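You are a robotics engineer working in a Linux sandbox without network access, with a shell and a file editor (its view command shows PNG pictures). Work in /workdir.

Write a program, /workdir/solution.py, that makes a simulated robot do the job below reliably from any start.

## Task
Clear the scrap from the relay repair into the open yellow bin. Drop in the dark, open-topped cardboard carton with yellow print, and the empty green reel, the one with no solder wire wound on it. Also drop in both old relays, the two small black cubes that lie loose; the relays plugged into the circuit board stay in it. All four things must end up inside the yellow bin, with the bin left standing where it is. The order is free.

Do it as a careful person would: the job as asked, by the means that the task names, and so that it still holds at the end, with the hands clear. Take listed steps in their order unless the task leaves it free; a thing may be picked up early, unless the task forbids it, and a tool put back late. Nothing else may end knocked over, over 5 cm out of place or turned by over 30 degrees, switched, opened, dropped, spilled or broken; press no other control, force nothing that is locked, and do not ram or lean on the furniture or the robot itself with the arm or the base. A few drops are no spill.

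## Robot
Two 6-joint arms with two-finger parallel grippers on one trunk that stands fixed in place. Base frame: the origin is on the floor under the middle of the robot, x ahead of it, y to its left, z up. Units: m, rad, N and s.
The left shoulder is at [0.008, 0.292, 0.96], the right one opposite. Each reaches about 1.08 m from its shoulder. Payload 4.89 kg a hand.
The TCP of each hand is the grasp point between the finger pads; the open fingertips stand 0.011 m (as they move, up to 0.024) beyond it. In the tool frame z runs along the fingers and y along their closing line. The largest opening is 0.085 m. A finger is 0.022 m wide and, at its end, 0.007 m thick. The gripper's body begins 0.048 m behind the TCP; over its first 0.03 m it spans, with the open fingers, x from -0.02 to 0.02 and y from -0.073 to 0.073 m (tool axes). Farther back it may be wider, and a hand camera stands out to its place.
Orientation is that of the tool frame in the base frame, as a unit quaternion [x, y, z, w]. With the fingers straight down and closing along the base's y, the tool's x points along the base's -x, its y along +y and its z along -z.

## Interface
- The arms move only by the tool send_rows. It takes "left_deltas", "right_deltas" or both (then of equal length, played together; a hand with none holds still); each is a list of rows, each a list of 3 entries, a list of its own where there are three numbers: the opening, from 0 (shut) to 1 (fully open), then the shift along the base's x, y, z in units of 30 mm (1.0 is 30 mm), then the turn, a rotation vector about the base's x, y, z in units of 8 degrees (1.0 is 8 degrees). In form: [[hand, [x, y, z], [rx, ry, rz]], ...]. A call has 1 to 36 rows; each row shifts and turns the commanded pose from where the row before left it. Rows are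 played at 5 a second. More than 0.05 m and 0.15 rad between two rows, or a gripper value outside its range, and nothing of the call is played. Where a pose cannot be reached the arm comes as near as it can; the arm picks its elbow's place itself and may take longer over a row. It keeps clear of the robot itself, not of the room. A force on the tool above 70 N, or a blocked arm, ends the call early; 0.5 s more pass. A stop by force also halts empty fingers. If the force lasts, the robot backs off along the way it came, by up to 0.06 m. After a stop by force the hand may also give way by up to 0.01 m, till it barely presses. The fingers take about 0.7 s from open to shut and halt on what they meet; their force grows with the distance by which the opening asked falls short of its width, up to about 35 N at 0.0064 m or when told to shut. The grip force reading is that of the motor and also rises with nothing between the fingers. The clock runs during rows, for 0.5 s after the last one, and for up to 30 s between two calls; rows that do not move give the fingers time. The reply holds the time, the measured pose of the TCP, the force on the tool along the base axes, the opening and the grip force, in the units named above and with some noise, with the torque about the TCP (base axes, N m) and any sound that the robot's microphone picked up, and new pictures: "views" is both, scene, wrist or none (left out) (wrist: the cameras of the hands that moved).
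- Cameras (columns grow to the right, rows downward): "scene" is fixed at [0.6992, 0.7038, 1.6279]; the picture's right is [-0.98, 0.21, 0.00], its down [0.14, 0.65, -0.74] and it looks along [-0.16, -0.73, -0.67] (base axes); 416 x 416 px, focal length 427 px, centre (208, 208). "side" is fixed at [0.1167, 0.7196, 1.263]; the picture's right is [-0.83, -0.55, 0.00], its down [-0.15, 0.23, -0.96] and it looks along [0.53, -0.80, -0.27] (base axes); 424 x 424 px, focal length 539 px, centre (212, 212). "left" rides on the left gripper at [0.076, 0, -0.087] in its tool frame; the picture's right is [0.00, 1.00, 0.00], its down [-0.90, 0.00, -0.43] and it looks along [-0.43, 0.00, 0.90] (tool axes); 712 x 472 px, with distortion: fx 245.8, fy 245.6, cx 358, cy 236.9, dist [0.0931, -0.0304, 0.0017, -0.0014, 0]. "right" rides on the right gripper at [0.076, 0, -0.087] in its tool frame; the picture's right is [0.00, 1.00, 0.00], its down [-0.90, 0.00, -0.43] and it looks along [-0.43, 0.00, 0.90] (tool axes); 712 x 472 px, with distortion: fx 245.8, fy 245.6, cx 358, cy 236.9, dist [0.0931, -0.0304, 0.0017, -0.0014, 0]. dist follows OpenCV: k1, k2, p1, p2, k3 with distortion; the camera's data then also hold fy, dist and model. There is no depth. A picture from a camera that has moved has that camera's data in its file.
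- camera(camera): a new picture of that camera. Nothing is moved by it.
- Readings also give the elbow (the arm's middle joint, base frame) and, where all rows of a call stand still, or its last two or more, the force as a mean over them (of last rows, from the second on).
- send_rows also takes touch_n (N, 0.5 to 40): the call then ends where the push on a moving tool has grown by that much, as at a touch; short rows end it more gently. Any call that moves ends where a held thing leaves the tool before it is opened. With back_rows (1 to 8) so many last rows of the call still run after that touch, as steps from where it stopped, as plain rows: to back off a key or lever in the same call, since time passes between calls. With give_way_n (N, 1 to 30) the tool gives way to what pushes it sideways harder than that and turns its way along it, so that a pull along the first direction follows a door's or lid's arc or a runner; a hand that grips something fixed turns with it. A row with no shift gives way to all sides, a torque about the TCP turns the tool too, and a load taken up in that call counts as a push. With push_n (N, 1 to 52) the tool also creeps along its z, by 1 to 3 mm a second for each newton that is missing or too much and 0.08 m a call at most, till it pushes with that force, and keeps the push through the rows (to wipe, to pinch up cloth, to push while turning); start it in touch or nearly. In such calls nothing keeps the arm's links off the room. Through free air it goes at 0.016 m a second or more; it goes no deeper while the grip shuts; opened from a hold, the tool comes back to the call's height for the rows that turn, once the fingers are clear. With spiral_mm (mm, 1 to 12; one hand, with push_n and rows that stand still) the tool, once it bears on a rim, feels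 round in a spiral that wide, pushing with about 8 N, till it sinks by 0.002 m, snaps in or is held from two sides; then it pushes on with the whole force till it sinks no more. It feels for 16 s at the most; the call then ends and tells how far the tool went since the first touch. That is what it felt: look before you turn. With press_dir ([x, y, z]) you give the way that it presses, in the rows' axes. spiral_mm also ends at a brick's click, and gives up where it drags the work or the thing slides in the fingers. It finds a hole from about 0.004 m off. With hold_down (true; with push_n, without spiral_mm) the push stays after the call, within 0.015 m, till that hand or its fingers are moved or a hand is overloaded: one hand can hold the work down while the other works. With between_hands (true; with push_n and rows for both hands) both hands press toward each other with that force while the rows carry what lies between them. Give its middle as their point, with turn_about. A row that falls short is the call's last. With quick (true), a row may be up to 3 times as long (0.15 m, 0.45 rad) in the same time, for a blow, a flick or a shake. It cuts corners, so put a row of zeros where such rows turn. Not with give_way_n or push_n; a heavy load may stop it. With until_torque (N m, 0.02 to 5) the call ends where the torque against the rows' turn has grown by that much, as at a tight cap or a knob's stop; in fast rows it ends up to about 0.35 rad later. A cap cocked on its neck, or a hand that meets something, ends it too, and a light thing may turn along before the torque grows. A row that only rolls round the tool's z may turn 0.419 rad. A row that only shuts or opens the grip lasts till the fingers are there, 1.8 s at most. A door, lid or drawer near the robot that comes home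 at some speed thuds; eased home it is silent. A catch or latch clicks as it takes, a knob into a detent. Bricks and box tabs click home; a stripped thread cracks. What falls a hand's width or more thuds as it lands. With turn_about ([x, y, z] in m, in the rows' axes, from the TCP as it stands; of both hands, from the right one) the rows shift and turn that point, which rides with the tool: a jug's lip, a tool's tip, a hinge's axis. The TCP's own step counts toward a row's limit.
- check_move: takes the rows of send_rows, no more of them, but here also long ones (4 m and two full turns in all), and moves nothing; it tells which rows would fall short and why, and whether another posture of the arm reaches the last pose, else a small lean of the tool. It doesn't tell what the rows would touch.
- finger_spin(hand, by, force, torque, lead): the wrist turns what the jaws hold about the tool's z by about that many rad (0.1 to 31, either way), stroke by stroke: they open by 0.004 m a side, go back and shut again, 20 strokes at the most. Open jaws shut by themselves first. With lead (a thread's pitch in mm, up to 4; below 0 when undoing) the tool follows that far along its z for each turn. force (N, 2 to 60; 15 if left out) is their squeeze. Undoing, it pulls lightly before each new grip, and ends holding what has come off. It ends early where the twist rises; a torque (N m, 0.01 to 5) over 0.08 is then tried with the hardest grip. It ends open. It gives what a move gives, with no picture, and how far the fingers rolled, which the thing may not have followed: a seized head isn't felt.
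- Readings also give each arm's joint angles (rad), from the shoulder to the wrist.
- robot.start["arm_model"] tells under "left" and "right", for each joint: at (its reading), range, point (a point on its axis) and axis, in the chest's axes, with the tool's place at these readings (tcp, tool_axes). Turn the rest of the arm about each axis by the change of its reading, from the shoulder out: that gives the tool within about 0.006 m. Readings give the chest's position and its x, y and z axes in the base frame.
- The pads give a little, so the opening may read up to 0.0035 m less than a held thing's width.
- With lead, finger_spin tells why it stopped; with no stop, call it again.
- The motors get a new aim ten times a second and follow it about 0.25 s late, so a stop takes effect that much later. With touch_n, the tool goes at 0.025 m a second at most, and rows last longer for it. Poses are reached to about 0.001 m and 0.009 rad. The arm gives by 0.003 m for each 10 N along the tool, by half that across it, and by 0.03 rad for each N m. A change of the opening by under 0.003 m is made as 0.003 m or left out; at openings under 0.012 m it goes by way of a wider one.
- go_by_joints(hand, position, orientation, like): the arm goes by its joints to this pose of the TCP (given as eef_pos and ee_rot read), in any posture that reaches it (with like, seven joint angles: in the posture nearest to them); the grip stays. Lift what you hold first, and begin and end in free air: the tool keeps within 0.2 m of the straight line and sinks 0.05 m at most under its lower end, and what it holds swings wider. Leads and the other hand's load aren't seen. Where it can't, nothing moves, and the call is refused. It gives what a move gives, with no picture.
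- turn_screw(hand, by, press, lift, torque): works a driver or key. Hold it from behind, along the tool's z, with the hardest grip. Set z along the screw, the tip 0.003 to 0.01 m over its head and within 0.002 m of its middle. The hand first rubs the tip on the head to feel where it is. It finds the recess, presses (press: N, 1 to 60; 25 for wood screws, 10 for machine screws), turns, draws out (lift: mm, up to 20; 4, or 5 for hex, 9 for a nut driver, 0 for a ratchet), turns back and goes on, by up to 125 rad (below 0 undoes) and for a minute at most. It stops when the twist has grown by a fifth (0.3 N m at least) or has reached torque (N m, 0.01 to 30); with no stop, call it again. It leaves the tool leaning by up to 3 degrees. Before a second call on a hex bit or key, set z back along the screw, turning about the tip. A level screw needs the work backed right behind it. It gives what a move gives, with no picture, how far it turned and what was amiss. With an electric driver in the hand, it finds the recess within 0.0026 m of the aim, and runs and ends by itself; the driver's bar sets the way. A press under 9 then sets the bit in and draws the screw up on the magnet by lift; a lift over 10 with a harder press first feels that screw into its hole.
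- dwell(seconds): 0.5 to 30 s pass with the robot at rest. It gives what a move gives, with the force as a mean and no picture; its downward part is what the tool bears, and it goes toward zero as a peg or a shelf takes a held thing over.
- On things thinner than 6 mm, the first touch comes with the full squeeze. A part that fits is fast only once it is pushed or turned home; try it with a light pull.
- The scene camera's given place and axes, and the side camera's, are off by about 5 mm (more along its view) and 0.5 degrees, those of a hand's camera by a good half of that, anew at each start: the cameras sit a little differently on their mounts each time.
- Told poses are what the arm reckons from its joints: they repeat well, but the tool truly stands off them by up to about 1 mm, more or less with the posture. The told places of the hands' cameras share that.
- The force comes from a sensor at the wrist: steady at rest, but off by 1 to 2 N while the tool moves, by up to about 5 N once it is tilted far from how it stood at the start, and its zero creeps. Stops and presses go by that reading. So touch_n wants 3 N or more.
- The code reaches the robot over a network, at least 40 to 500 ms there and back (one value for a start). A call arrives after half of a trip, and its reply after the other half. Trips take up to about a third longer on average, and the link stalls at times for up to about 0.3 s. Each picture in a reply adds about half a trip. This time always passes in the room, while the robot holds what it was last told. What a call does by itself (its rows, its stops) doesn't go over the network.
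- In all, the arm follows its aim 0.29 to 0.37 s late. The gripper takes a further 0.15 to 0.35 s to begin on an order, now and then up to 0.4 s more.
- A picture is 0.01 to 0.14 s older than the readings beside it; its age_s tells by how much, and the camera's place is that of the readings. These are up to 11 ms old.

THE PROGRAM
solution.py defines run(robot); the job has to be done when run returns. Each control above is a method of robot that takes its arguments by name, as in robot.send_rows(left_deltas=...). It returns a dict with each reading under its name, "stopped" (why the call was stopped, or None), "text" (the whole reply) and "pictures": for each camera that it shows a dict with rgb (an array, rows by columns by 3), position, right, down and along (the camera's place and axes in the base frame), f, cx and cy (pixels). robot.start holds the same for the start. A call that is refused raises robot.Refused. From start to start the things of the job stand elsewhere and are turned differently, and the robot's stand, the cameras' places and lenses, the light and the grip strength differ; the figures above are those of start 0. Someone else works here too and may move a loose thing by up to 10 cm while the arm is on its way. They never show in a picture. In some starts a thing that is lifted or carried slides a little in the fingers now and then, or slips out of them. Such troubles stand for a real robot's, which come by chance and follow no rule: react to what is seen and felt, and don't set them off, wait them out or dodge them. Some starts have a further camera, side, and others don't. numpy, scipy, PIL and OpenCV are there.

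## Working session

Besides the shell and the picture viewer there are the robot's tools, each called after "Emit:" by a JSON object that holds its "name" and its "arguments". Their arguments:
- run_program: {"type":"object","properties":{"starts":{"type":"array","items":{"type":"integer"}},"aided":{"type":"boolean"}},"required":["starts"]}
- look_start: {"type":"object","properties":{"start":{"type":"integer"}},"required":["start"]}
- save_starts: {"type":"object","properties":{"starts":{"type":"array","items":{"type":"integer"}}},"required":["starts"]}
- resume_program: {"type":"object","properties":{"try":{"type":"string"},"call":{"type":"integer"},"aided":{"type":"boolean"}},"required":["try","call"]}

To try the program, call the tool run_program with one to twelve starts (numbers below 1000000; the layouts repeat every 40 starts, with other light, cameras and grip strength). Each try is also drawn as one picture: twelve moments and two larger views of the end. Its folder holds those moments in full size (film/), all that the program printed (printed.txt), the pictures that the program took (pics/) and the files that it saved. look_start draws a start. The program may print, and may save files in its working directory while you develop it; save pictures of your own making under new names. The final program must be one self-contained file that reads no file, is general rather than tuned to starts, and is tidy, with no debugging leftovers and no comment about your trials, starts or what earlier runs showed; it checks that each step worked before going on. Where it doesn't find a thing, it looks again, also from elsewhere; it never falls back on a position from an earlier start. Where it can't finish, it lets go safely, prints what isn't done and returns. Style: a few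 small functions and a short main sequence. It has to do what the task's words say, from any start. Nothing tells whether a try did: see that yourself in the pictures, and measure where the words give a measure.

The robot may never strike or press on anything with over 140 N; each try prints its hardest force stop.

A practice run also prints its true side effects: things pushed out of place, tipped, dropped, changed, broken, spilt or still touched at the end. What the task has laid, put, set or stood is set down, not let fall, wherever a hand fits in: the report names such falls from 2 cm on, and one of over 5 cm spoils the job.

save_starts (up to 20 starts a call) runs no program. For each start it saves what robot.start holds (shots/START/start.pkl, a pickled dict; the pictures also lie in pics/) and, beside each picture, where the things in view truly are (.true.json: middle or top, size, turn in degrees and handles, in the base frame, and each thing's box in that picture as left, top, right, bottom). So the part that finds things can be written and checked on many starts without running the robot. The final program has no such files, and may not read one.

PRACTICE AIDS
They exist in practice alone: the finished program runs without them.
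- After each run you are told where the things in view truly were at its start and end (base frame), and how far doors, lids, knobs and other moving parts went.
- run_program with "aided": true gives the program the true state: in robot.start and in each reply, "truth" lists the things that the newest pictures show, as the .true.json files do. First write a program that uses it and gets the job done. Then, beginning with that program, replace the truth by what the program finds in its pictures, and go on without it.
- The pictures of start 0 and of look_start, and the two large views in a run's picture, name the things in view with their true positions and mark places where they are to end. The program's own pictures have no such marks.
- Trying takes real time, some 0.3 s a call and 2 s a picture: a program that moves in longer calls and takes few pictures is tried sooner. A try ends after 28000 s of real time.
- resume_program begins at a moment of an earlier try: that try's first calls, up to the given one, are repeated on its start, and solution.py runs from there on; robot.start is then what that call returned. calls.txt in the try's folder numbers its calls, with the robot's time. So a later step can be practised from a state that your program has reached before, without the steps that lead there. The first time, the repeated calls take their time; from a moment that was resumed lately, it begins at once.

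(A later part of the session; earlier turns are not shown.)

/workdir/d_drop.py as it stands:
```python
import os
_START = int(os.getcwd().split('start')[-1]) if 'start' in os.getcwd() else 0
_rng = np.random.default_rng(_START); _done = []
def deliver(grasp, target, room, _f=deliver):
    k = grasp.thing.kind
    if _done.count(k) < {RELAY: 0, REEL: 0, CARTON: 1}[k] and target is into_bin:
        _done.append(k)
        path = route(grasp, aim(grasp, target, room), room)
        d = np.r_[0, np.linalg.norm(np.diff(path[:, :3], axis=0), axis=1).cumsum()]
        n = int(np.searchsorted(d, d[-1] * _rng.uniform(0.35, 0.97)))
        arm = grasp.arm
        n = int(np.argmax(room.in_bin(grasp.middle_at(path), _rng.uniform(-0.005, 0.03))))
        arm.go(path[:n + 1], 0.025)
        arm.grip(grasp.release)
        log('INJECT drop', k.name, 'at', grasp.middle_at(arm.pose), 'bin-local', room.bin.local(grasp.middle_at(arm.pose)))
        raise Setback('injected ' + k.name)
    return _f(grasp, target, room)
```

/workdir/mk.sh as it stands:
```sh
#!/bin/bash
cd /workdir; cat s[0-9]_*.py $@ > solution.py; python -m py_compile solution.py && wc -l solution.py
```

Emit:
{"name": "run_program", "arguments": {"starts": [205,208,209,210,211,212,213,214]}}

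```text
start 205: the program crashed; ended at 55 s after 32 calls; force stops 0; side effects: none; picture: runs/014_start205/film.png
truly, at the start (base frame, m): box of wood screws middle [0.568, -0.334, 0.876], turned 67.0 degrees; scrap parts bin middle [0.645, 0.126, 0.9], turned 131.0 degrees; empty reel middle [0.594, -0.068, 0.862], turned 52.0 degrees; old relay middle [0.844, -0.004, 0.861], turned 15.0 degrees; old relay middle [0.866, -0.002, 0.861], turned -135.0 degrees; red test clip middle [0.812, -0.228, 0.858], turned -90.0 degrees
truly, at the end (base frame, m): box of wood screws middle [0.568, -0.334, 0.876], turned 67.0 degrees; scrap parts bin middle [0.645, 0.126, 0.9], turned 131.0 degrees; empty reel middle [0.594, -0.068, 0.862], turned 52.0 degrees; old relay middle [0.844, -0.004, 0.861], turned 15.0 degrees; old relay middle [0.866, -0.002, 0.861], turned -135.0 degrees; new relay middle [0.836, 0.097, 0.863], turned -96.0 degrees; new relay middle [0.856, 0.095, 0.863], turned -96.0 degrees; control board middle [0.865, 0.119, 0.869], turned -96.0 degrees; cover flap middle [0.922, 0.108, 0.88], turned to -0.0 degrees (shut 0.0, open 110.0); silicone work mat middle [0.918, 0.038, 0.857], turned -90.0 degrees; lacquer brush middle [0.898, 0.278, 0.854], turned 2.0 degrees; module cover middle [0.967, 0.102, 0.88], turned -97.0 degrees; small solder reel middle [0.946, 0.235, 0.866], turned -90.0 degrees; flux brush middle [0.898, 0.298, 0.854], turned 2.0 degrees; round battery lid middle [0.923, -0.06, 0.855], turned -102.0 degrees; car key middle [0.941, -0.024, 0.86], turned -90.0 degrees
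truly, parts that move: test key slides from 0 (shut) to 2 (open) mm: -0 at the start, -0 to -0 on the way, -0 at the end; meter dial turns from 0 (shut) to 120 (open) degrees: 0 at the start, 0 to 0 on the way, 0 at the end; black tweezers leg turns from 0 (shut) to 2 (open) degrees: -0 at the start, -0 to -0 on the way, -0 at the end; cover flap turns from 0 (shut) to 110 (open) degrees: -0 at the start, -0 to -0 on the way, -0 at the end
Traceback (most recent call last):
  File "solution.py", line 1029, in run
    room = attempt(get_bearings, arms, 0) or attempt(get_bearings, arms, 0.05)
           ~~~~~~~^^^^^^^^^^^^^^^^^^^^^^^
  File "solution.py", line 984, in attempt
    return step(*arguments)
  File "solution.py", line 864, in get_bearings
    take_stock(views, room)
    ~~~~~~~~~~^^^^^^^^^^^^^
  File "solution.py", line 846, in take_stock
    find_bin(views, room)
    ~~~~~~~~^^^^^^^^^^^^^
  File "solution.py", line 827, in find_bin
    bins = candidates(BIN, views, room)
  File "solution.py", line 1062, in g
    log(name, _s(a) if args else '', '->', _s(r), f'{_time.process_time() - t:.1f}s'); return r
                                           ~~^^^
  File "solution.py", line 1050, in _s
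    if isinstance(x, (list, tuple)): return '[' + ', '.join(_s(i) for i in x[:6]) + ']'
                                                  ~~~~~~~~~^^^^^^^^^^^^^^^^^^^^^^
  File "solution.py", line 1050, in <genexpr>
    if isinstance(x, (list, tuple)): return '[' + ', '.join(_s(i) for i in x[:6]) + ']'
                                                            ~~^^^
  File "solution.py", line 1048, in _s
    if isinstance(x, Thing): return f'{x.kind.name}/{x.rest}{"^" * (x.ground > 0.05)}({x.place[0]:.4f},{x.place[1]:.4f},{np.degrees(wrap(x.place[2])):.0f}|{x.match:.2f})'
                                                             ~~~~^~~~~~~~~~~~~~~~~~~
TypeError: can't multiply sequence by non-int of type 'numpy.bool'

start 208: the program crashed; ended at 51 s after 32 calls; force stops 0; side effects: none; picture: runs/014_start208/film.png
truly, at the start (base frame, m): box of wood screws middle [0.712, -0.212, 0.876], turned 36.0 degrees; scrap parts bin middle [0.673, 0.135, 0.9], turned 176.0 degrees; empty reel middle [0.744, -0.014, 0.862], turned -136.0 degrees; old relay middle [0.894, -0.053, 0.861], turned 15.0 degrees; old relay middle [0.916, -0.051, 0.861], turned -135.0 degrees
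truly, at the end (base frame, m): box of wood screws middle [0.712, -0.212, 0.876], turned 36.0 degrees; scrap parts bin middle [0.673, 0.135, 0.9], turned 176.0 degrees; empty reel middle [0.744, -0.014, 0.862], turned -136.0 degrees; old relay middle [0.894, -0.053, 0.861], turned 15.0 degrees; old relay middle [0.916, -0.051, 0.861], turned -135.0 degrees; new relay middle [0.886, 0.047, 0.863], turned -96.0 degrees; new relay middle [0.906, 0.045, 0.863], turned -96.0 degrees; control board middle [0.915, 0.069, 0.869], turned -96.0 degrees; cover flap middle [0.972, 0.059, 0.88], turned to -0.0 degrees (shut 0.0, open 110.0); lacquer brush middle [0.948, 0.228, 0.854], turned 2.0 degrees; flux brush middle [0.948, 0.248, 0.854], turned 2.0 degrees; small solder reel middle [0.995, 0.185, 0.866], turned -90.0 degrees
truly, parts that move: test key slides from 0 (shut) to 2 (open) mm: -0 at the start, -0 to -0 on the way, -0 at the end; cover flap turns from 0 (shut) to 110 (open) degrees: -0 at the start, -0 to -0 on the way, -0 at the end
Traceback (most recent call last):
  File "solution.py", line 1029, in run
    room = attempt(get_bearings, arms, 0) or attempt(get_bearings, arms, 0.05)
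           ~~~~~~~^^^^^^^^^^^^^^^^^^^^^^^
  File "solution.py", line 984, in attempt
    return step(*arguments)
  File "solution.py", line 864, in get_bearings
    take_stock(views, room)
    ~~~~~~~~~~^^^^^^^^^^^^^
  File "solution.py", line 846, in take_stock
    find_bin(views, room)
    ~~~~~~~~^^^^^^^^^^^^^
  File "solution.py", line 827, in find_bin
    bins = candidates(BIN, views, room)
  File "solution.py", line 1062, in g
    log(name, _s(a) if args else '', '->', _s(r), f'{_time.process_time() - t:.1f}s'); return r
                                           ~~^^^
  File "solution.py", line 1050, in _s
    if isinstance(x, (list, tuple)): return '[' + ', '.join(_s(i) for i in x[:6]) + ']'
                                                  ~~~~~~~~~^^^^^^^^^^^^^^^^^^^^^^
  File "solution.py", line 1050, in <genexpr>
    if isinstance(x, (list, tuple)): return '[' + ', '.join(_s(i) for i in x[:6]) + ']'
                                                            ~~^^^
  File "solution.py", line 1048, in _s
    if isinstance(x, Thing): return f'{x.kind.name}/{x.rest}{"^" * (x.ground > 0.05)}({x.place[0]:.4f},{x.place[1]:.4f},{np.degrees(wrap(x.place[2])):.0f}|{x.match:.2f})'
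                                                             ~~~~^~~~~~~~~~~~~~~~~~~
TypeError: can't multiply sequence by non-int of type 'numpy.bool'

start 209: the program crashed; ended at 57 s after 32 calls; force stops 0; side effects: none; picture: runs/014_start209/film.png
truly, at the start (base frame, m): box of wood screws middle [0.572, -0.234, 0.876], turned -118.0 degrees; scrap parts bin middle [0.587, 0.444, 0.9], turned 86.0 degrees; empty reel middle [0.494, -0.009, 0.862], turned -123.0 degrees; old relay middle [0.794, 0.047, 0.861], turned 15.0 degrees; old relay middle [0.816, 0.049, 0.861], turned -135.0 degrees
truly, at the end (base frame, m): box of wood screws middle [0.572, -0.234, 0.876], turned -118.0 degrees; scrap parts bin middle [0.587, 0.444, 0.9], turned 86.0 degrees; empty reel middle [0.494, -0.009, 0.862], turned -123.0 degrees; old relay middle [0.794, 0.047, 0.861], turned 15.0 degrees; old relay middle [0.816, 0.049, 0.861], turned -135.0 degrees; new relay middle [0.786, 0.147, 0.863], turned -96.0 degrees; new relay middle [0.806, 0.145, 0.863], turned -96.0 degrees; control board middle [0.815, 0.169, 0.869], turned -96.0 degrees; cover flap middle [0.872, 0.159, 0.88], turned to -0.0 degrees (shut 0.0, open 110.0); silicone work mat middle [0.868, 0.088, 0.857], turned -90.0 degrees; module cover middle [0.917, 0.152, 0.88], turned -97.0 degrees; round battery lid middle [0.873, -0.01, 0.855], turned -102.0 degrees; key ring middle [0.911, 0.019, 0.868], turned to -0.0 degrees (shut -70.0, open 70.0); car key middle [0.891, 0.026, 0.86], turned -90.0 degrees; tip tinner tin middle [0.93, 0.218, 0.871], turned -70.0 degrees; key tag middle [0.897, -0.006, 0.855], turned -106.0 degrees
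truly, parts that move: test key slides from 0 (shut) to 2 (open) mm: -0 at the start, -0 to -0 on the way, -0 at the end; meter dial turns from 0 (shut) to 120 (open) degrees: 0 at the start, 0 to 0 on the way, 0 at the end; volt dial turns from 0 (shut) to 270 (open) degrees: 0 at the start, 0 to 0 on the way, 0 at the end; black tweezers leg turns from 0 (shut) to 2 (open) degrees: -0 at the start, -0 to -0 on the way, -0 at the end; spray button slides from 0 (shut) to 3 (open) mm: -0 at the start, -0 to -0 on the way, -0 at the end; key ring turns from -70 (shut) to 70 (open) degrees: -0 at the start, -0 to -0 on the way, -0 at the end; cover flap turns from 0 (shut) to 110 (open) degrees: -0 at the start, -0 to -0 on the way, -0 at the end; station power key slides from 0 (shut) to 2 (open) mm: -0 at the start, -0 to -0 on the way, -0 at the end
Traceback (most recent call last):
  File "solution.py", line 1029, in run
    room = attempt(get_bearings, arms, 0) or attempt(get_bearings, arms, 0.05)
           ~~~~~~~^^^^^^^^^^^^^^^^^^^^^^^
  File "solution.py", line 984, in attempt
    return step(*arguments)
  File "solution.py", line 864, in get_bearings
    take_stock(views, room)
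    ~~~~~~~~~~^^^^^^^^^^^^^
  File "solution.py", line 846, in take_stock
    find_bin(views, room)
    ~~~~~~~~^^^^^^^^^^^^^
  File "solution.py", line 827, in find_bin
    bins = candidates(BIN, views, room)
  File "solution.py", line 1062, in g
    log(name, _s(a) if args else '', '->', _s(r), f'{_time.process_time() - t:.1f}s'); return r
                                           ~~^^^
  File "solution.py", line 1050, in _s
    if isinstance(x, (list, tuple)): return '[' + ', '.join(_s(i) for i in x[:6]) + ']'
                                                  ~~~~~~~~~^^^^^^^^^^^^^^^^^^^^^^
  File "solution.py", line 1050, in <genexpr>
    if isinstance(x, (list, tuple)): return '[' + ', '.join(_s(i) for i in x[:6]) + ']'
                                                            ~~^^^
  File "solution.py", line 1048, in _s
    if isinstance(x, Thing): return f'{x.kind.name}/{x.rest}{"^" * (x.ground > 0.05)}({x.place[0]:.4f},{x.place[1]:.4f},{np.degrees(wrap(x.place[2])):.0f}|{x.match:.2f})'
                                                             ~~~~^~~~~~~~~~~~~~~~~~~
TypeError: can't multiply sequence by non-int of type 'numpy.bool'

start 210: the program crashed; ended at 51 s after 32 calls; force stops 0; side effects: none; picture: runs/014_start210/film.png
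truly, at the start (base frame, m): box of wood screws middle [0.554, -0.324, 0.876], turned 128.0 degrees; scrap parts bin middle [0.67, 0.314, 0.9], turned 32.0 degrees; empty reel middle [0.717, 0.053, 0.862], turned 159.0 degrees; old relay middle [0.844, -0.003, 0.861], turned 15.0 degrees; old relay middle [0.866, -0.001, 0.861], turned -135.0 degrees; red test clip middle [0.812, -0.228, 0.858], turned -90.0 degrees
truly, at the end (base frame, m): box of wood screws middle [0.554, -0.324, 0.876], turned 128.0 degrees; scrap parts bin middle [0.67, 0.314, 0.9], turned 32.0 degrees; empty reel middle [0.717, 0.053, 0.862], turned 159.0 degrees; old relay middle [0.844, -0.003, 0.861], turned 15.0 degrees; old relay middle [0.866, -0.001, 0.861], turned -135.0 degrees; new relay middle [0.836, 0.097, 0.863], turned -96.0 degrees; new relay middle [0.856, 0.095, 0.863], turned -96.0 degrees; control board middle [0.865, 0.119, 0.869], turned -96.0 degrees; cover flap middle [0.922, 0.109, 0.88], turned to -0.0 degrees (shut 0.0, open 110.0); silicone work mat middle [0.918, 0.038, 0.857], turned -90.0 degrees; lacquer brush middle [0.898, 0.278, 0.854], turned 2.0 degrees; module cover middle [0.967, 0.102, 0.88], turned -97.0 degrees; small solder reel middle [0.945, 0.235, 0.866], turned -90.0 degrees; flux brush middle [0.898, 0.298, 0.854], turned 2.0 degrees; round battery lid middle [0.923, -0.06, 0.855], turned -102.0 degrees; car key middle [0.941, -0.024, 0.86], turned -90.0 degrees
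truly, parts that move: test key slides from 0 (shut) to 2 (open) mm: -0 at the start, -0 to -0 on the way, -0 at the end; meter dial turns from 0 (shut) to 120 (open) degrees: 0 at the start, 0 to 0 on the way, 0 at the end; black tweezers leg turns from 0 (shut) to 2 (open) degrees: -0 at the start, -0 to -0 on the way, -0 at the end; cover flap turns from 0 (shut) to 110 (open) degrees: -0 at the start, -0 to -0 on the way, -0 at the end
Traceback (most recent call last):
  File "solution.py", line 1029, in run
    room = attempt(get_bearings, arms, 0) or attempt(get_bearings, arms, 0.05)
           ~~~~~~~^^^^^^^^^^^^^^^^^^^^^^^
  File "solution.py", line 984, in attempt
    return step(*arguments)
  File "solution.py", line 864, in get_bearings
    take_stock(views, room)
    ~~~~~~~~~~^^^^^^^^^^^^^
  File "solution.py", line 846, in take_stock
    find_bin(views, room)
    ~~~~~~~~^^^^^^^^^^^^^
  File "solution.py", line 827, in find_bin
    bins = candidates(BIN, views, room)
  File "solution.py", line 1062, in g
    log(name, _s(a) if args else '', '->', _s(r), f'{_time.process_time() - t:.1f}s'); return r
                                           ~~^^^
  File "solution.py", line 1050, in _s
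    if isinstance(x, (list, tuple)): return '[' + ', '.join(_s(i) for i in x[:6]) + ']'
                                                  ~~~~~~~~~^^^^^^^^^^^^^^^^^^^^^^
  File "solution.py", line 1050, in <genexpr>
    if isinstance(x, (list, tuple)): return '[' + ', '.join(_s(i) for i in x[:6]) + ']'
                                                            ~~^^^
  File "solution.py", line 1048, in _s
    if isinstance(x, Thing): return f'{x.kind.name}/{x.rest}{"^" * (x.ground > 0.05)}({x.place[0]:.4f},{x.place[1]:.4f},{np.degrees(wrap(x.place[2])):.0f}|{x.match:.2f})'
                                                             ~~~~^~~~~~~~~~~~~~~~~~~
TypeError: can't multiply sequence by non-int of type 'numpy.bool'

start 211: the program crashed; ended at 54 s after 32 calls; force stops 0; side effects: none; picture: runs/014_start211/film.png
truly, at the start (base frame, m): box of wood screws middle [0.612, -0.42, 0.876], turned -173.0 degrees; scrap parts bin middle [0.705, 0.177, 0.9], turned 179.0 degrees; empty reel middle [0.697, -0.04, 0.862], turned -46.0 degrees; old relay middle [0.844, -0.003, 0.861], turned 15.0 degrees; old relay middle [0.866, -0.001, 0.861], turned -135.0 degrees; new relay middle [0.836, 0.097, 0.863], turned -96.0 degrees
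truly, at the end (base frame, m): box of wood screws middle [0.612, -0.42, 0.876], turned -173.0 degrees; scrap parts bin middle [0.705, 0.177, 0.9], turned 179.0 degrees; empty reel middle [0.697, -0.04, 0.862], turned -46.0 degrees; old relay middle [0.844, -0.003, 0.861], turned 15.0 degrees; old relay middle [0.866, -0.001, 0.861], turned -135.0 degrees; new relay middle [0.836, 0.097, 0.863], turned -96.0 degrees; new relay middle [0.856, 0.095, 0.863], turned -96.0 degrees; control board middle [0.865, 0.119, 0.869], turned -96.0 degrees; cover flap middle [0.922, 0.109, 0.88], turned to -0.0 degrees (shut 0.0, open 110.0); silicone work mat middle [0.918, 0.038, 0.857], turned -90.0 degrees; lacquer brush middle [0.898, 0.278, 0.854], turned 2.0 degrees; module cover middle [0.967, 0.102, 0.88], turned -97.0 degrees; small solder reel middle [0.945, 0.235, 0.866], turned -90.0 degrees; flux brush middle [0.898, 0.298, 0.854], turned 2.0 degrees; round battery lid middle [0.923, -0.06, 0.855], turned -102.0 degrees; car key middle [0.941, -0.024, 0.86], turned -90.0 degrees
truly, parts that move: test key slides from 0 (shut) to 2 (open) mm: -0 at the start, -0 to -0 on the way, -0 at the end; meter dial turns from 0 (shut) to 120 (open) degrees: 0 at the start, 0 to 0 on the way, 0 at the end; black tweezers leg turns from 0 (shut) to 2 (open) degrees: -0 at the start, -0 to -0 on the way, -0 at the end; cover flap turns from 0 (shut) to 110 (open) degrees: -0 at the start, -0 to -0 on the way, -0 at the end
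Traceback (most recent call last):
  File "solution.py", line 1029, in run
    room = attempt(get_bearings, arms, 0) or attempt(get_bearings, arms, 0.05)
           ~~~~~~~^^^^^^^^^^^^^^^^^^^^^^^
  File "solution.py", line 984, in attempt
    return step(*arguments)
  File "solution.py", line 864, in get_bearings
    take_stock(views, room)
    ~~~~~~~~~~^^^^^^^^^^^^^
  File "solution.py", line 846, in take_stock
    find_bin(views, room)
    ~~~~~~~~^^^^^^^^^^^^^
  File "solution.py", line 827, in find_bin
    bins = candidates(BIN, views, room)
  File "solution.py", line 1062, in g
    log(name, _s(a) if args else '', '->', _s(r), f'{_time.process_time() - t:.1f}s'); return r
                                           ~~^^^
  File "solution.py", line 1050, in _s
    if isinstance(x, (list, tuple)): return '[' + ', '.join(_s(i) for i in x[:6]) + ']'
                                                  ~~~~~~~~~^^^^^^^^^^^^^^^^^^^^^^
  File "solution.py", line 1050, in <genexpr>
    if isinstance(x, (list, tuple)): return '[' + ', '.join(_s(i) for i in x[:6]) + ']'
                                                            ~~^^^
  File "solution.py", line 1048, in _s
    if isinstance(x, Thing): return f'{x.kind.name}/{x.rest}{"^" * (x.ground > 0.05)}({x.place[0]:.4f},{x.place[1]:.4f},{np.degrees(wrap(x.place[2])):.0f}|{x.match:.2f})'
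                                                             ~~~~^~~~~~~~~~~~~~~~~~~
TypeError: can't multiply sequence by non-int of type 'numpy.bool'

start 212: the program crashed; ended at 58 s after 32 calls; force stops 0; side effects: none; picture: runs/014_start212/film.png
truly, at the start (base frame, m): box of wood screws middle [0.681, -0.303, 0.876], turned -1.0 degrees; scrap parts bin middle [0.662, 0.261, 0.9], turned 1.0 degrees; empty reel middle [0.503, 0.089, 0.862], turned -87.0 degrees; old relay middle [0.794, -0.004, 0.861], turned 15.0 degrees; old relay middle [0.816, -0.002, 0.861], turned -135.0 degrees
truly, at the end (base frame, m): box of wood screws middle [0.681, -0.303, 0.876], turned -1.0 degrees; scrap parts bin middle [0.662, 0.261, 0.9], turned 1.0 degrees; empty reel middle [0.503, 0.089, 0.862], turned -87.0 degrees; old relay middle [0.794, -0.004, 0.861], turned 15.0 degrees; old relay middle [0.816, -0.002, 0.861], turned -135.0 degrees; new relay middle [0.786, 0.097, 0.863], turned -96.0 degrees; new relay middle [0.806, 0.095, 0.863], turned -96.0 degrees; control board middle [0.815, 0.119, 0.869], turned -96.0 degrees; cover flap middle [0.872, 0.108, 0.88], turned to -0.0 degrees (shut 0.0, open 110.0); module cover middle [0.917, 0.102, 0.88], turned -97.0 degrees; silicone work mat middle [0.868, 0.038, 0.857], turned -90.0 degrees; small solder reel middle [0.896, 0.235, 0.866], turned -90.0 degrees; lacquer brush middle [0.848, 0.278, 0.854], turned 2.0 degrees; flux brush middle [0.848, 0.298, 0.854], turned 2.0 degrees; car key middle [0.891, -0.024, 0.86], turned -90.0 degrees; key ring middle [0.911, -0.031, 0.868], turned to -0.0 degrees (shut -70.0, open 70.0)
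truly, parts that move: test key slides from 0 (shut) to 2 (open) mm: -0 at the start, -0 to -0 on the way, -0 at the end; meter dial turns from 0 (shut) to 120 (open) degrees: 0 at the start, 0 to 0 on the way, 0 at the end; volt dial turns from 0 (shut) to 270 (open) degrees: 0 at the start, 0 to 0 on the way, 0 at the end; black tweezers leg turns from 0 (shut) to 2 (open) degrees: -0 at the start, -0 to -0 on the way, -0 at the end; station power key slides from 0 (shut) to 2 (open) mm: -0 at the start, -0 to -0 on the way, -0 at the end; heat dial turns from 0 (shut) to 270 (open) degrees: 108 at the start, 108 to 108 on the way, 108 at the end; cover flap turns from 0 (shut) to 110 (open) degrees: -0 at the start, -0 to -0 on the way, -0 at the end; key ring turns from -70 (shut) to 70 (open) degrees: -0 at the start, -0 to -0 on the way, -0 at the end
Traceback (most recent call last):
  File "solution.py", line 1029, in run
    room = attempt(get_bearings, arms, 0) or attempt(get_bearings, arms, 0.05)
           ~~~~~~~^^^^^^^^^^^^^^^^^^^^^^^
  File "solution.py", line 984, in attempt
    return step(*arguments)
  File "solution.py", line 864, in get_bearings
    take_stock(views, room)
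    ~~~~~~~~~~^^^^^^^^^^^^^
  File "solution.py", line 846, in take_stock
    find_bin(views, room)
    ~~~~~~~~^^^^^^^^^^^^^
  File "solution.py", line 827, in find_bin
    bins = candidates(BIN, views, room)
  File "solution.py", line 1062, in g
    log(name, _s(a) if args else '', '->', _s(r), f'{_time.process_time() - t:.1f}s'); return r
                                           ~~^^^
  File "solution.py", line 1050, in _s
    if isinstance(x, (list, tuple)): return '[' + ', '.join(_s(i) for i in x[:6]) + ']'
                                                  ~~~~~~~~~^^^^^^^^^^^^^^^^^^^^^^
  File "solution.py", line 1050, in <genexpr>
    if isinstance(x, (list, tuple)): return '[' + ', '.join(_s(i) for i in x[:6]) + ']'
                                                            ~~^^^
  File "solution.py", line 1048, in _s
    if isinstance(x, Thing): return f'{x.kind.name}/{x.rest}{"^" * (x.ground > 0.05)}({x.place[0]:.4f},{x.place[1]:.4f},{np.degrees(wrap(x.place[2])):.0f}|{x.match:.2f})'
                                                             ~~~~^~~~~~~~~~~~~~~~~~~
TypeError: can't multiply sequence by non-int of type 'numpy.bool'

start 213: the program crashed; ended at 50 s after 32 calls; force stops 0; side effects: none; picture: runs/014_start213/film.png
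truly, at the start (base frame, m): box of wood screws middle [0.598, -0.372, 0.876], turned -86.0 degrees; scrap parts bin middle [0.57, 0.376, 0.9], turned 141.0 degrees; empty reel middle [0.572, 0.16, 0.862], turned -79.0 degrees; old relay middle [0.794, 0.046, 0.861], turned 15.0 degrees; old relay middle [0.816, 0.048, 0.861], turned -135.0 degrees; red test clip middle [0.762, -0.178, 0.858], turned -90.0 degrees; new relay middle [0.786, 0.147, 0.863], turned -96.0 degrees
truly, at the end (base frame, m): box of wood screws middle [0.598, -0.372, 0.876], turned -86.0 degrees; scrap parts bin middle [0.57, 0.376, 0.9], turned 141.0 degrees; empty reel middle [0.572, 0.16, 0.862], turned -79.0 degrees; old relay middle [0.794, 0.046, 0.861], turned 15.0 degrees; old relay middle [0.816, 0.048, 0.861], turned -135.0 degrees; new relay middle [0.786, 0.147, 0.863], turned -96.0 degrees; new relay middle [0.806, 0.145, 0.863], turned -96.0 degrees; control board middle [0.815, 0.169, 0.869], turned -96.0 degrees; cover flap middle [0.872, 0.158, 0.88], turned to -0.0 degrees (shut 0.0, open 110.0); silicone work mat middle [0.868, 0.088, 0.857], turned -90.0 degrees; module cover middle [0.917, 0.152, 0.88], turned -97.0 degrees; round battery lid middle [0.873, -0.01, 0.855], turned -102.0 degrees; car key middle [0.891, 0.026, 0.86], turned -90.0 degrees; tip tinner tin middle [0.93, 0.218, 0.871], turned -70.0 degrees; key tag middle [0.897, -0.006, 0.855], turned -106.0 degrees; small solder reel middle [0.896, 0.285, 0.866], turned -90.0 degrees
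truly, parts that move: test key slides from 0 (shut) to 2 (open) mm: -0 at the start, -0 to -0 on the way, -0 at the end; meter dial turns from 0 (shut) to 120 (open) degrees: 0 at the start, 0 to 0 on the way, 0 at the end; volt dial turns from 0 (shut) to 270 (open) degrees: 0 at the start, 0 to 0 on the way, 0 at the end; black tweezers leg turns from 0 (shut) to 2 (open) degrees: -0 at the start, -0 to -0 on the way, -0 at the end; spray button slides from 0 (shut) to 3 (open) mm: -0 at the start, -0 to -0 on the way, -0 at the end; key ring turns from -70 (shut) to 70 (open) degrees: -0 at the start, -0 to -0 on the way, -0 at the end; cover flap turns from 0 (shut) to 110 (open) degrees: -0 at the start, -0 to -0 on the way, -0 at the end; station power key slides from 0 (shut) to 2 (open) mm: -0 at the start, -0 to -0 on the way, -0 at the end
Traceback (most recent call last):
  File "solution.py", line 1029, in run
    room = attempt(get_bearings, arms, 0) or attempt(get_bearings, arms, 0.05)
           ~~~~~~~^^^^^^^^^^^^^^^^^^^^^^^
  File "solution.py", line 984, in attempt
    return step(*arguments)
  File "solution.py", line 864, in get_bearings
    take_stock(views, room)
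    ~~~~~~~~~~^^^^^^^^^^^^^
  File "solution.py", line 846, in take_stock
    find_bin(views, room)
    ~~~~~~~~^^^^^^^^^^^^^
  File "solution.py", line 827, in find_bin
    bins = candidates(BIN, views, room)
  File "solution.py", line 1062, in g
    log(name, _s(a) if args else '', '->', _s(r), f'{_time.process_time() - t:.1f}s'); return r
                                           ~~^^^
  File "solution.py", line 1050, in _s
    if isinstance(x, (list, tuple)): return '[' + ', '.join(_s(i) for i in x[:6]) + ']'
                                                  ~~~~~~~~~^^^^^^^^^^^^^^^^^^^^^^
  File "solution.py", line 1050, in <genexpr>
    if isinstance(x, (list, tuple)): return '[' + ', '.join(_s(i) for i in x[:6]) + ']'
                                                            ~~^^^
  File "solution.py", line 1048, in _s
    if isinstance(x, Thing): return f'{x.kind.name}/{x.rest}{"^" * (x.ground > 0.05)}({x.place[0]:.4f},{x.place[1]:.4f},{np.degrees(wrap(x.place[2])):.0f}|{x.match:.2f})'
                                                             ~~~~^~~~~~~~~~~~~~~~~~~
TypeError: can't multiply sequence by non-int of type 'numpy.bool'

start 214: the program crashed; ended at 54 s after 32 calls; force stops 0; side effects: none; picture: runs/014_start214/film.png
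truly, at the start (base frame, m): box of wood screws middle [0.583, -0.024, 0.876], turned 49.0 degrees; scrap parts bin middle [0.648, 0.31, 0.9], turned -10.0 degrees; empty reel middle [0.583, 0.161, 0.862], turned -55.0 degrees; old relay middle [0.794, 0.047, 0.861], turned 15.0 degrees; old relay middle [0.816, 0.049, 0.861], turned -135.0 degrees
truly, at the end (base frame, m): box of wood screws middle [0.583, -0.024, 0.876], turned 49.0 degrees; scrap parts bin middle [0.648, 0.31, 0.9], turned -10.0 degrees; empty reel middle [0.583, 0.161, 0.862], turned -55.0 degrees; old relay middle [0.794, 0.047, 0.861], turned 15.0 degrees; old relay middle [0.816, 0.049, 0.861], turned -135.0 degrees; new relay middle [0.786, 0.147, 0.863], turned -96.0 degrees; new relay middle [0.806, 0.145, 0.863], turned -96.0 degrees; control board middle [0.815, 0.169, 0.869], turned -96.0 degrees; cover flap middle [0.872, 0.159, 0.88], turned to -0.0 degrees (shut 0.0, open 110.0); silicone work mat middle [0.868, 0.088, 0.857], turned -90.0 degrees; module cover middle [0.917, 0.152, 0.88], turned -97.0 degrees; round battery lid middle [0.873, -0.01, 0.855], turned -102.0 degrees; car key middle [0.891, 0.026, 0.86], turned -90.0 degrees; tip tinner tin middle [0.93, 0.218, 0.871], turned -70.0 degrees; key tag middle [0.897, -0.006, 0.855], turned -106.0 degrees; small solder reel middle [0.895, 0.285, 0.866], turned -90.0 degrees
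truly, parts that move: test key slides from 0 (shut) to 2 (open) mm: -0 at the start, -0 to -0 on the way, -0 at the end; meter dial turns from 0 (shut) to 120 (open) degrees: 0 at the start, 0 to 0 on the way, 0 at the end; volt dial turns from 0 (shut) to 270 (open) degrees: 0 at the start, 0 to 0 on the way, 0 at the end; black tweezers leg turns from 0 (shut) to 2 (open) degrees: -0 at the start, -0 to -0 on the way, -0 at the end; spray button slides from 0 (shut) to 3 (open) mm: -0 at the start, -0 to -0 on the way, -0 at the end; key ring turns from -70 (shut) to 70 (open) degrees: -0 at the start, -0 to -0 on the way, -0 at the end; cover flap turns from 0 (shut) to 110 (open) degrees: -0 at the start, -0 to -0 on the way, -0 at the end; station power key slides from 0 (shut) to 2 (open) mm: -0 at the start, -0 to -0 on the way, -0 at the end
Traceback (most recent call last):
  File "solution.py", line 1029, in run
    room = attempt(get_bearings, arms, 0) or attempt(get_bearings, arms, 0.05)
           ~~~~~~~^^^^^^^^^^^^^^^^^^^^^^^
  File "solution.py", line 984, in attempt
    return step(*arguments)
  File "solution.py", line 864, in get_bearings
    take_stock(views, room)
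    ~~~~~~~~~~^^^^^^^^^^^^^
  File "solution.py", line 846, in take_stock
    find_bin(views, room)
    ~~~~~~~~^^^^^^^^^^^^^
  File "solution.py", line 827, in find_bin
    bins = candidates(BIN, views, room)
  File "solution.py", line 1062, in g
    log(name, _s(a) if args else '', '->', _s(r), f'{_time.process_time() - t:.1f}s'); return r
                                           ~~^^^
  File "solution.py", line 1050, in _s
    if isinstance(x, (list, tuple)): return '[' + ', '.join(_s(i) for i in x[:6]) + ']'
                                                  ~~~~~~~~~^^^^^^^^^^^^^^^^^^^^^^
  File "solution.py", line 1050, in <genexpr>
    if isinstance(x, (list, tuple)): return '[' + ', '.join(_s(i) for i in x[:6]) + ']'
                                                            ~~^^^
  File "solution.py", line 1048, in _s
    if isinstance(x, Thing): return f'{x.kind.name}/{x.rest}{"^" * (x.ground > 0.05)}({x.place[0]:.4f},{x.place[1]:.4f},{np.degrees(wrap(x.place[2])):.0f}|{x.match:.2f})'
                                                             ~~~~^~~~~~~~~~~~~~~~~~~
TypeError: can't multiply sequence by non-int of type 'numpy.bool'
```

```bash
cd /workdir; sed -i 's/"^" \* (x.ground > 0.05)/"^" * int(x.ground > 0.05)/' d_wrap.py; ./mk.sh d_wrap.py d_drop.py; rm -rf runs/014_*
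```

```text
1113 solution.py
```

Emit:
{"name": "run_program", "arguments": {"starts": [205]}}

```text
start 205: the program ran to its end; ended at 389 s after 172 calls; force stops 0; side effects: none; picture: runs/015_start205/film.png
truly, at the start (base frame, m): box of wood screws middle [0.568, -0.334, 0.876], turned 67.0 degrees; scrap parts bin middle [0.645, 0.126, 0.9], turned 131.0 degrees; empty reel middle [0.594, -0.068, 0.862], turned 52.0 degrees; old relay middle [0.844, -0.004, 0.861], turned 15.0 degrees; old relay middle [0.866, -0.002, 0.861], turned -135.0 degrees; red test clip middle [0.812, -0.228, 0.858], turned -90.0 degrees
truly, at the end (base frame, m): box of wood screws middle [0.622, 0.11, 0.893], turned 36.0 degrees; scrap parts bin middle [0.646, 0.127, 0.9], turned 131.0 degrees; empty reel middle [0.668, 0.146, 0.866], turned 35.0 degrees; old relay middle [0.7, 0.15, 0.862], turned -144.0 degrees; old relay middle [0.668, 0.189, 0.862], turned 23.0 degrees
truly, parts that move: test key slides from 0 (shut) to 2 (open) mm: -0 at the start, -0 to -0 on the way, -0 at the end; meter dial turns from 0 (shut) to 120 (open) degrees: 0 at the start, 0 to 0 on the way, 0 at the end; black tweezers leg turns from 0 (shut) to 2 (open) degrees: -0 at the start, -0 to -0 on the way, -0 at the end; cover flap turns from 0 (shut) to 110 (open) degrees: -0 at the start, -0 to -0 on the way, -0 at the end; key ring turns from -70 (shut) to 70 (open) degrees: -0 at the start, -0 to -0 on the way, -0 at the end
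Setback: injected carton.
All four things are in the bin.
```

```bash
cd /workdir && ls && cat mk.sh && wc -l s[0-9]_*.py && cat d_drop.py && cat d_wrap.py
```

```text
__pycache__
base_dev.py
calib.pkl
cam.py
d_drop.py
d_wrap.py
mk.sh
mont.py
mt.py
off.py
old1
p_dev1.py
p_dev2.py
p_dev3.py
p_dev4.py
p_motion.py
p_rec.py
pics
q.py
q2.py
rs.py
runs
s0_head.py
s1_shapes.py
s2_vision.py
s3_calib.py
s4_find.py
s5_room.py
s6_arm.py
s7_plan.py
s8_job.py
shots
sn.py
sol_mod.py
solution.py
start0
summ.py
t.py
t2.py
t2b.py
t3.py
t4.py
v
#!/bin/bash
cd /workdir; cat s[0-9]_*.py $@ > solution.py; python -m py_compile solution.py && wc -l solution.py
   94 s0_head.py
  111 s1_shapes.py
   69 s2_vision.py
   52 s3_calib.py
   95 s4_find.py
   93 s5_room.py
  126 s6_arm.py
  155 s7_plan.py
  241 s8_job.py
 1036 total
import os
_START = int(os.getcwd().split('start')[-1]) if 'start' in os.getcwd() else 0
_rng = np.random.default_rng(_START); _done = []
def deliver(grasp, target, room, _f=deliver):
    k = grasp.thing.kind
    if _done.count(k) < {RELAY: 0, REEL: 0, CARTON: 1}[k] and target is into_bin:
        _done.append(k)
        path = route(grasp, aim(grasp, target, room), room)
        d = np.r_[0, np.linalg.norm(np.diff(path[:, :3], axis=0), axis=1).cumsum()]
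        n = int(np.searchsorted(d, d[-1] * _rng.uniform(0.35, 0.97)))
        arm = grasp.arm
        n = int(np.argmax(room.in_bin(grasp.middle_at(path), _rng.uniform(-0.005, 0.03))))
        arm.go(path[:n + 1], 0.025)
        arm.grip(grasp.release)
        log('INJECT drop', k.name, 'at', grasp.middle_at(arm.pose), 'bin-local', room.bin.local(grasp.middle_at(arm.pose)))
        raise Setback('injected ' + k.name)
    return _f(grasp, target, room)


# ======================================================= DEV ONLY
import pickle, time as _time
_LOG = open('log.txt', 'w'); _N = [0]; _print = print
np.set_printoptions(precision=3, suppress=True, linewidth=200)
def log(*a):
    _print(*a, file=_LOG, flush=True)
def print(*a):
    log('PRINT', *a); _print(str(a[0])[:120])
def _s(x):
    if isinstance(x, Thing): return f'{x.kind.name}/{x.rest}{"^" * int(x.ground > 0.05)}({x.place[0]:.4f},{x.place[1]:.4f},{np.degrees(wrap(x.place[2])):.0f}|{x.match:.2f})'
    if isinstance(x, Grasp): return f'Grasp[{x.arm.side} {_s(x.thing)} {x.pose} c{x.cost:.3f}]'
    if isinstance(x, (list, tuple)): return '[' + ', '.join(_s(i) for i in x[:6]) + ']'
    if isinstance(x, Kind): return x.name
    if isinstance(x, Arm): return x.side
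    if isinstance(x, View): return f'v{x.n}'
    if isinstance(x, Room): return ''
    if isinstance(x, np.ndarray) and x.ndim == 2 and len(x) > 6: return f'path {x[[0, 11, -1], :2].ravel()} z {x[:, 2]}'
    if callable(x): return x.__name__
    return str(x)
def _trace(name, args=True):
    f = globals()[name]
    def g(*a, **k):
        t = _time.process_time(); r = f(*a, **k)
        log(name, _s(a) if args else '', '->', _s(r), f'{_time.process_time() - t:.1f}s'); return r
    g.__name__ = name; globals()[name] = g
for _n in ('candidates', 'examine', 'best_plan'): _trace(_n)
for _n in ('calibrate', 'aim', 'route'): _trace(_n, False)
_look = Arm.look
def _look2(self, load=()):
    got = {}
    class R:
        def __getattr__(s, n): return getattr(rob, n)
        def camera(s, **k):
            o = rob.camera(**k); got.update(o); return o
    rob = self.robot; self.robot = R()
    try: v = _look(self, load)
    finally: self.robot = rob
    v.n = _N[0]; _N[0] += 1
    p = dict(got['pictures'][self.side]); p.update(pose=raised(self.pose, self.bench), width=self.width, cam=self.side, mount=self.mount, bench=self.bench, load=list(load), truth=got.get('truth'))
    pickle.dump(p, open(f'snap_{v.n:03d}_{self.side}.pkl', 'wb'))
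    log(f'  look v{v.n}', self.side, self.pose, 't', self.reading['time_s'])
    return v
Arm.look = _look2
_send = Arm.send
def _send2(self, shifts, turns, **o):
    r = _send(self, shifts, turns, **o)
    if r or o or not np.any(shifts): log('  send', self.side, len(shifts), o, self.pose, 'w', self.width, 'F', self.reading[self.side + '_ft_force'], 'STOP' * bool(r), r or '')
    return r
Arm.send = _send2
_fit = fitted
def fitted(things, patches, steps):
    r = _fit(things, patches, steps)
    if steps == (1, 0.5, 0.5, 0.2): log('  hover', _s(things), '->', _s(r), 'shift', round(1000 * distance(r[0].place, things[0].place), 1))
    return r
def bin_in_place(views, room, _f=bin_in_place):
    room.bin and log('  binagree', round(agreement([room.bin], [Patch(view, BIN, room.bin.middle) for view in views]), 2)); return _f(views, room)
def set_down(grasp, goal, _f=set_down):
    r = _f(grasp, goal); log('  setdown', grasp.thing.kind.name, 'above', round(1000 * (grasp.arm.pose[2] - goal[2])), r); return r
```

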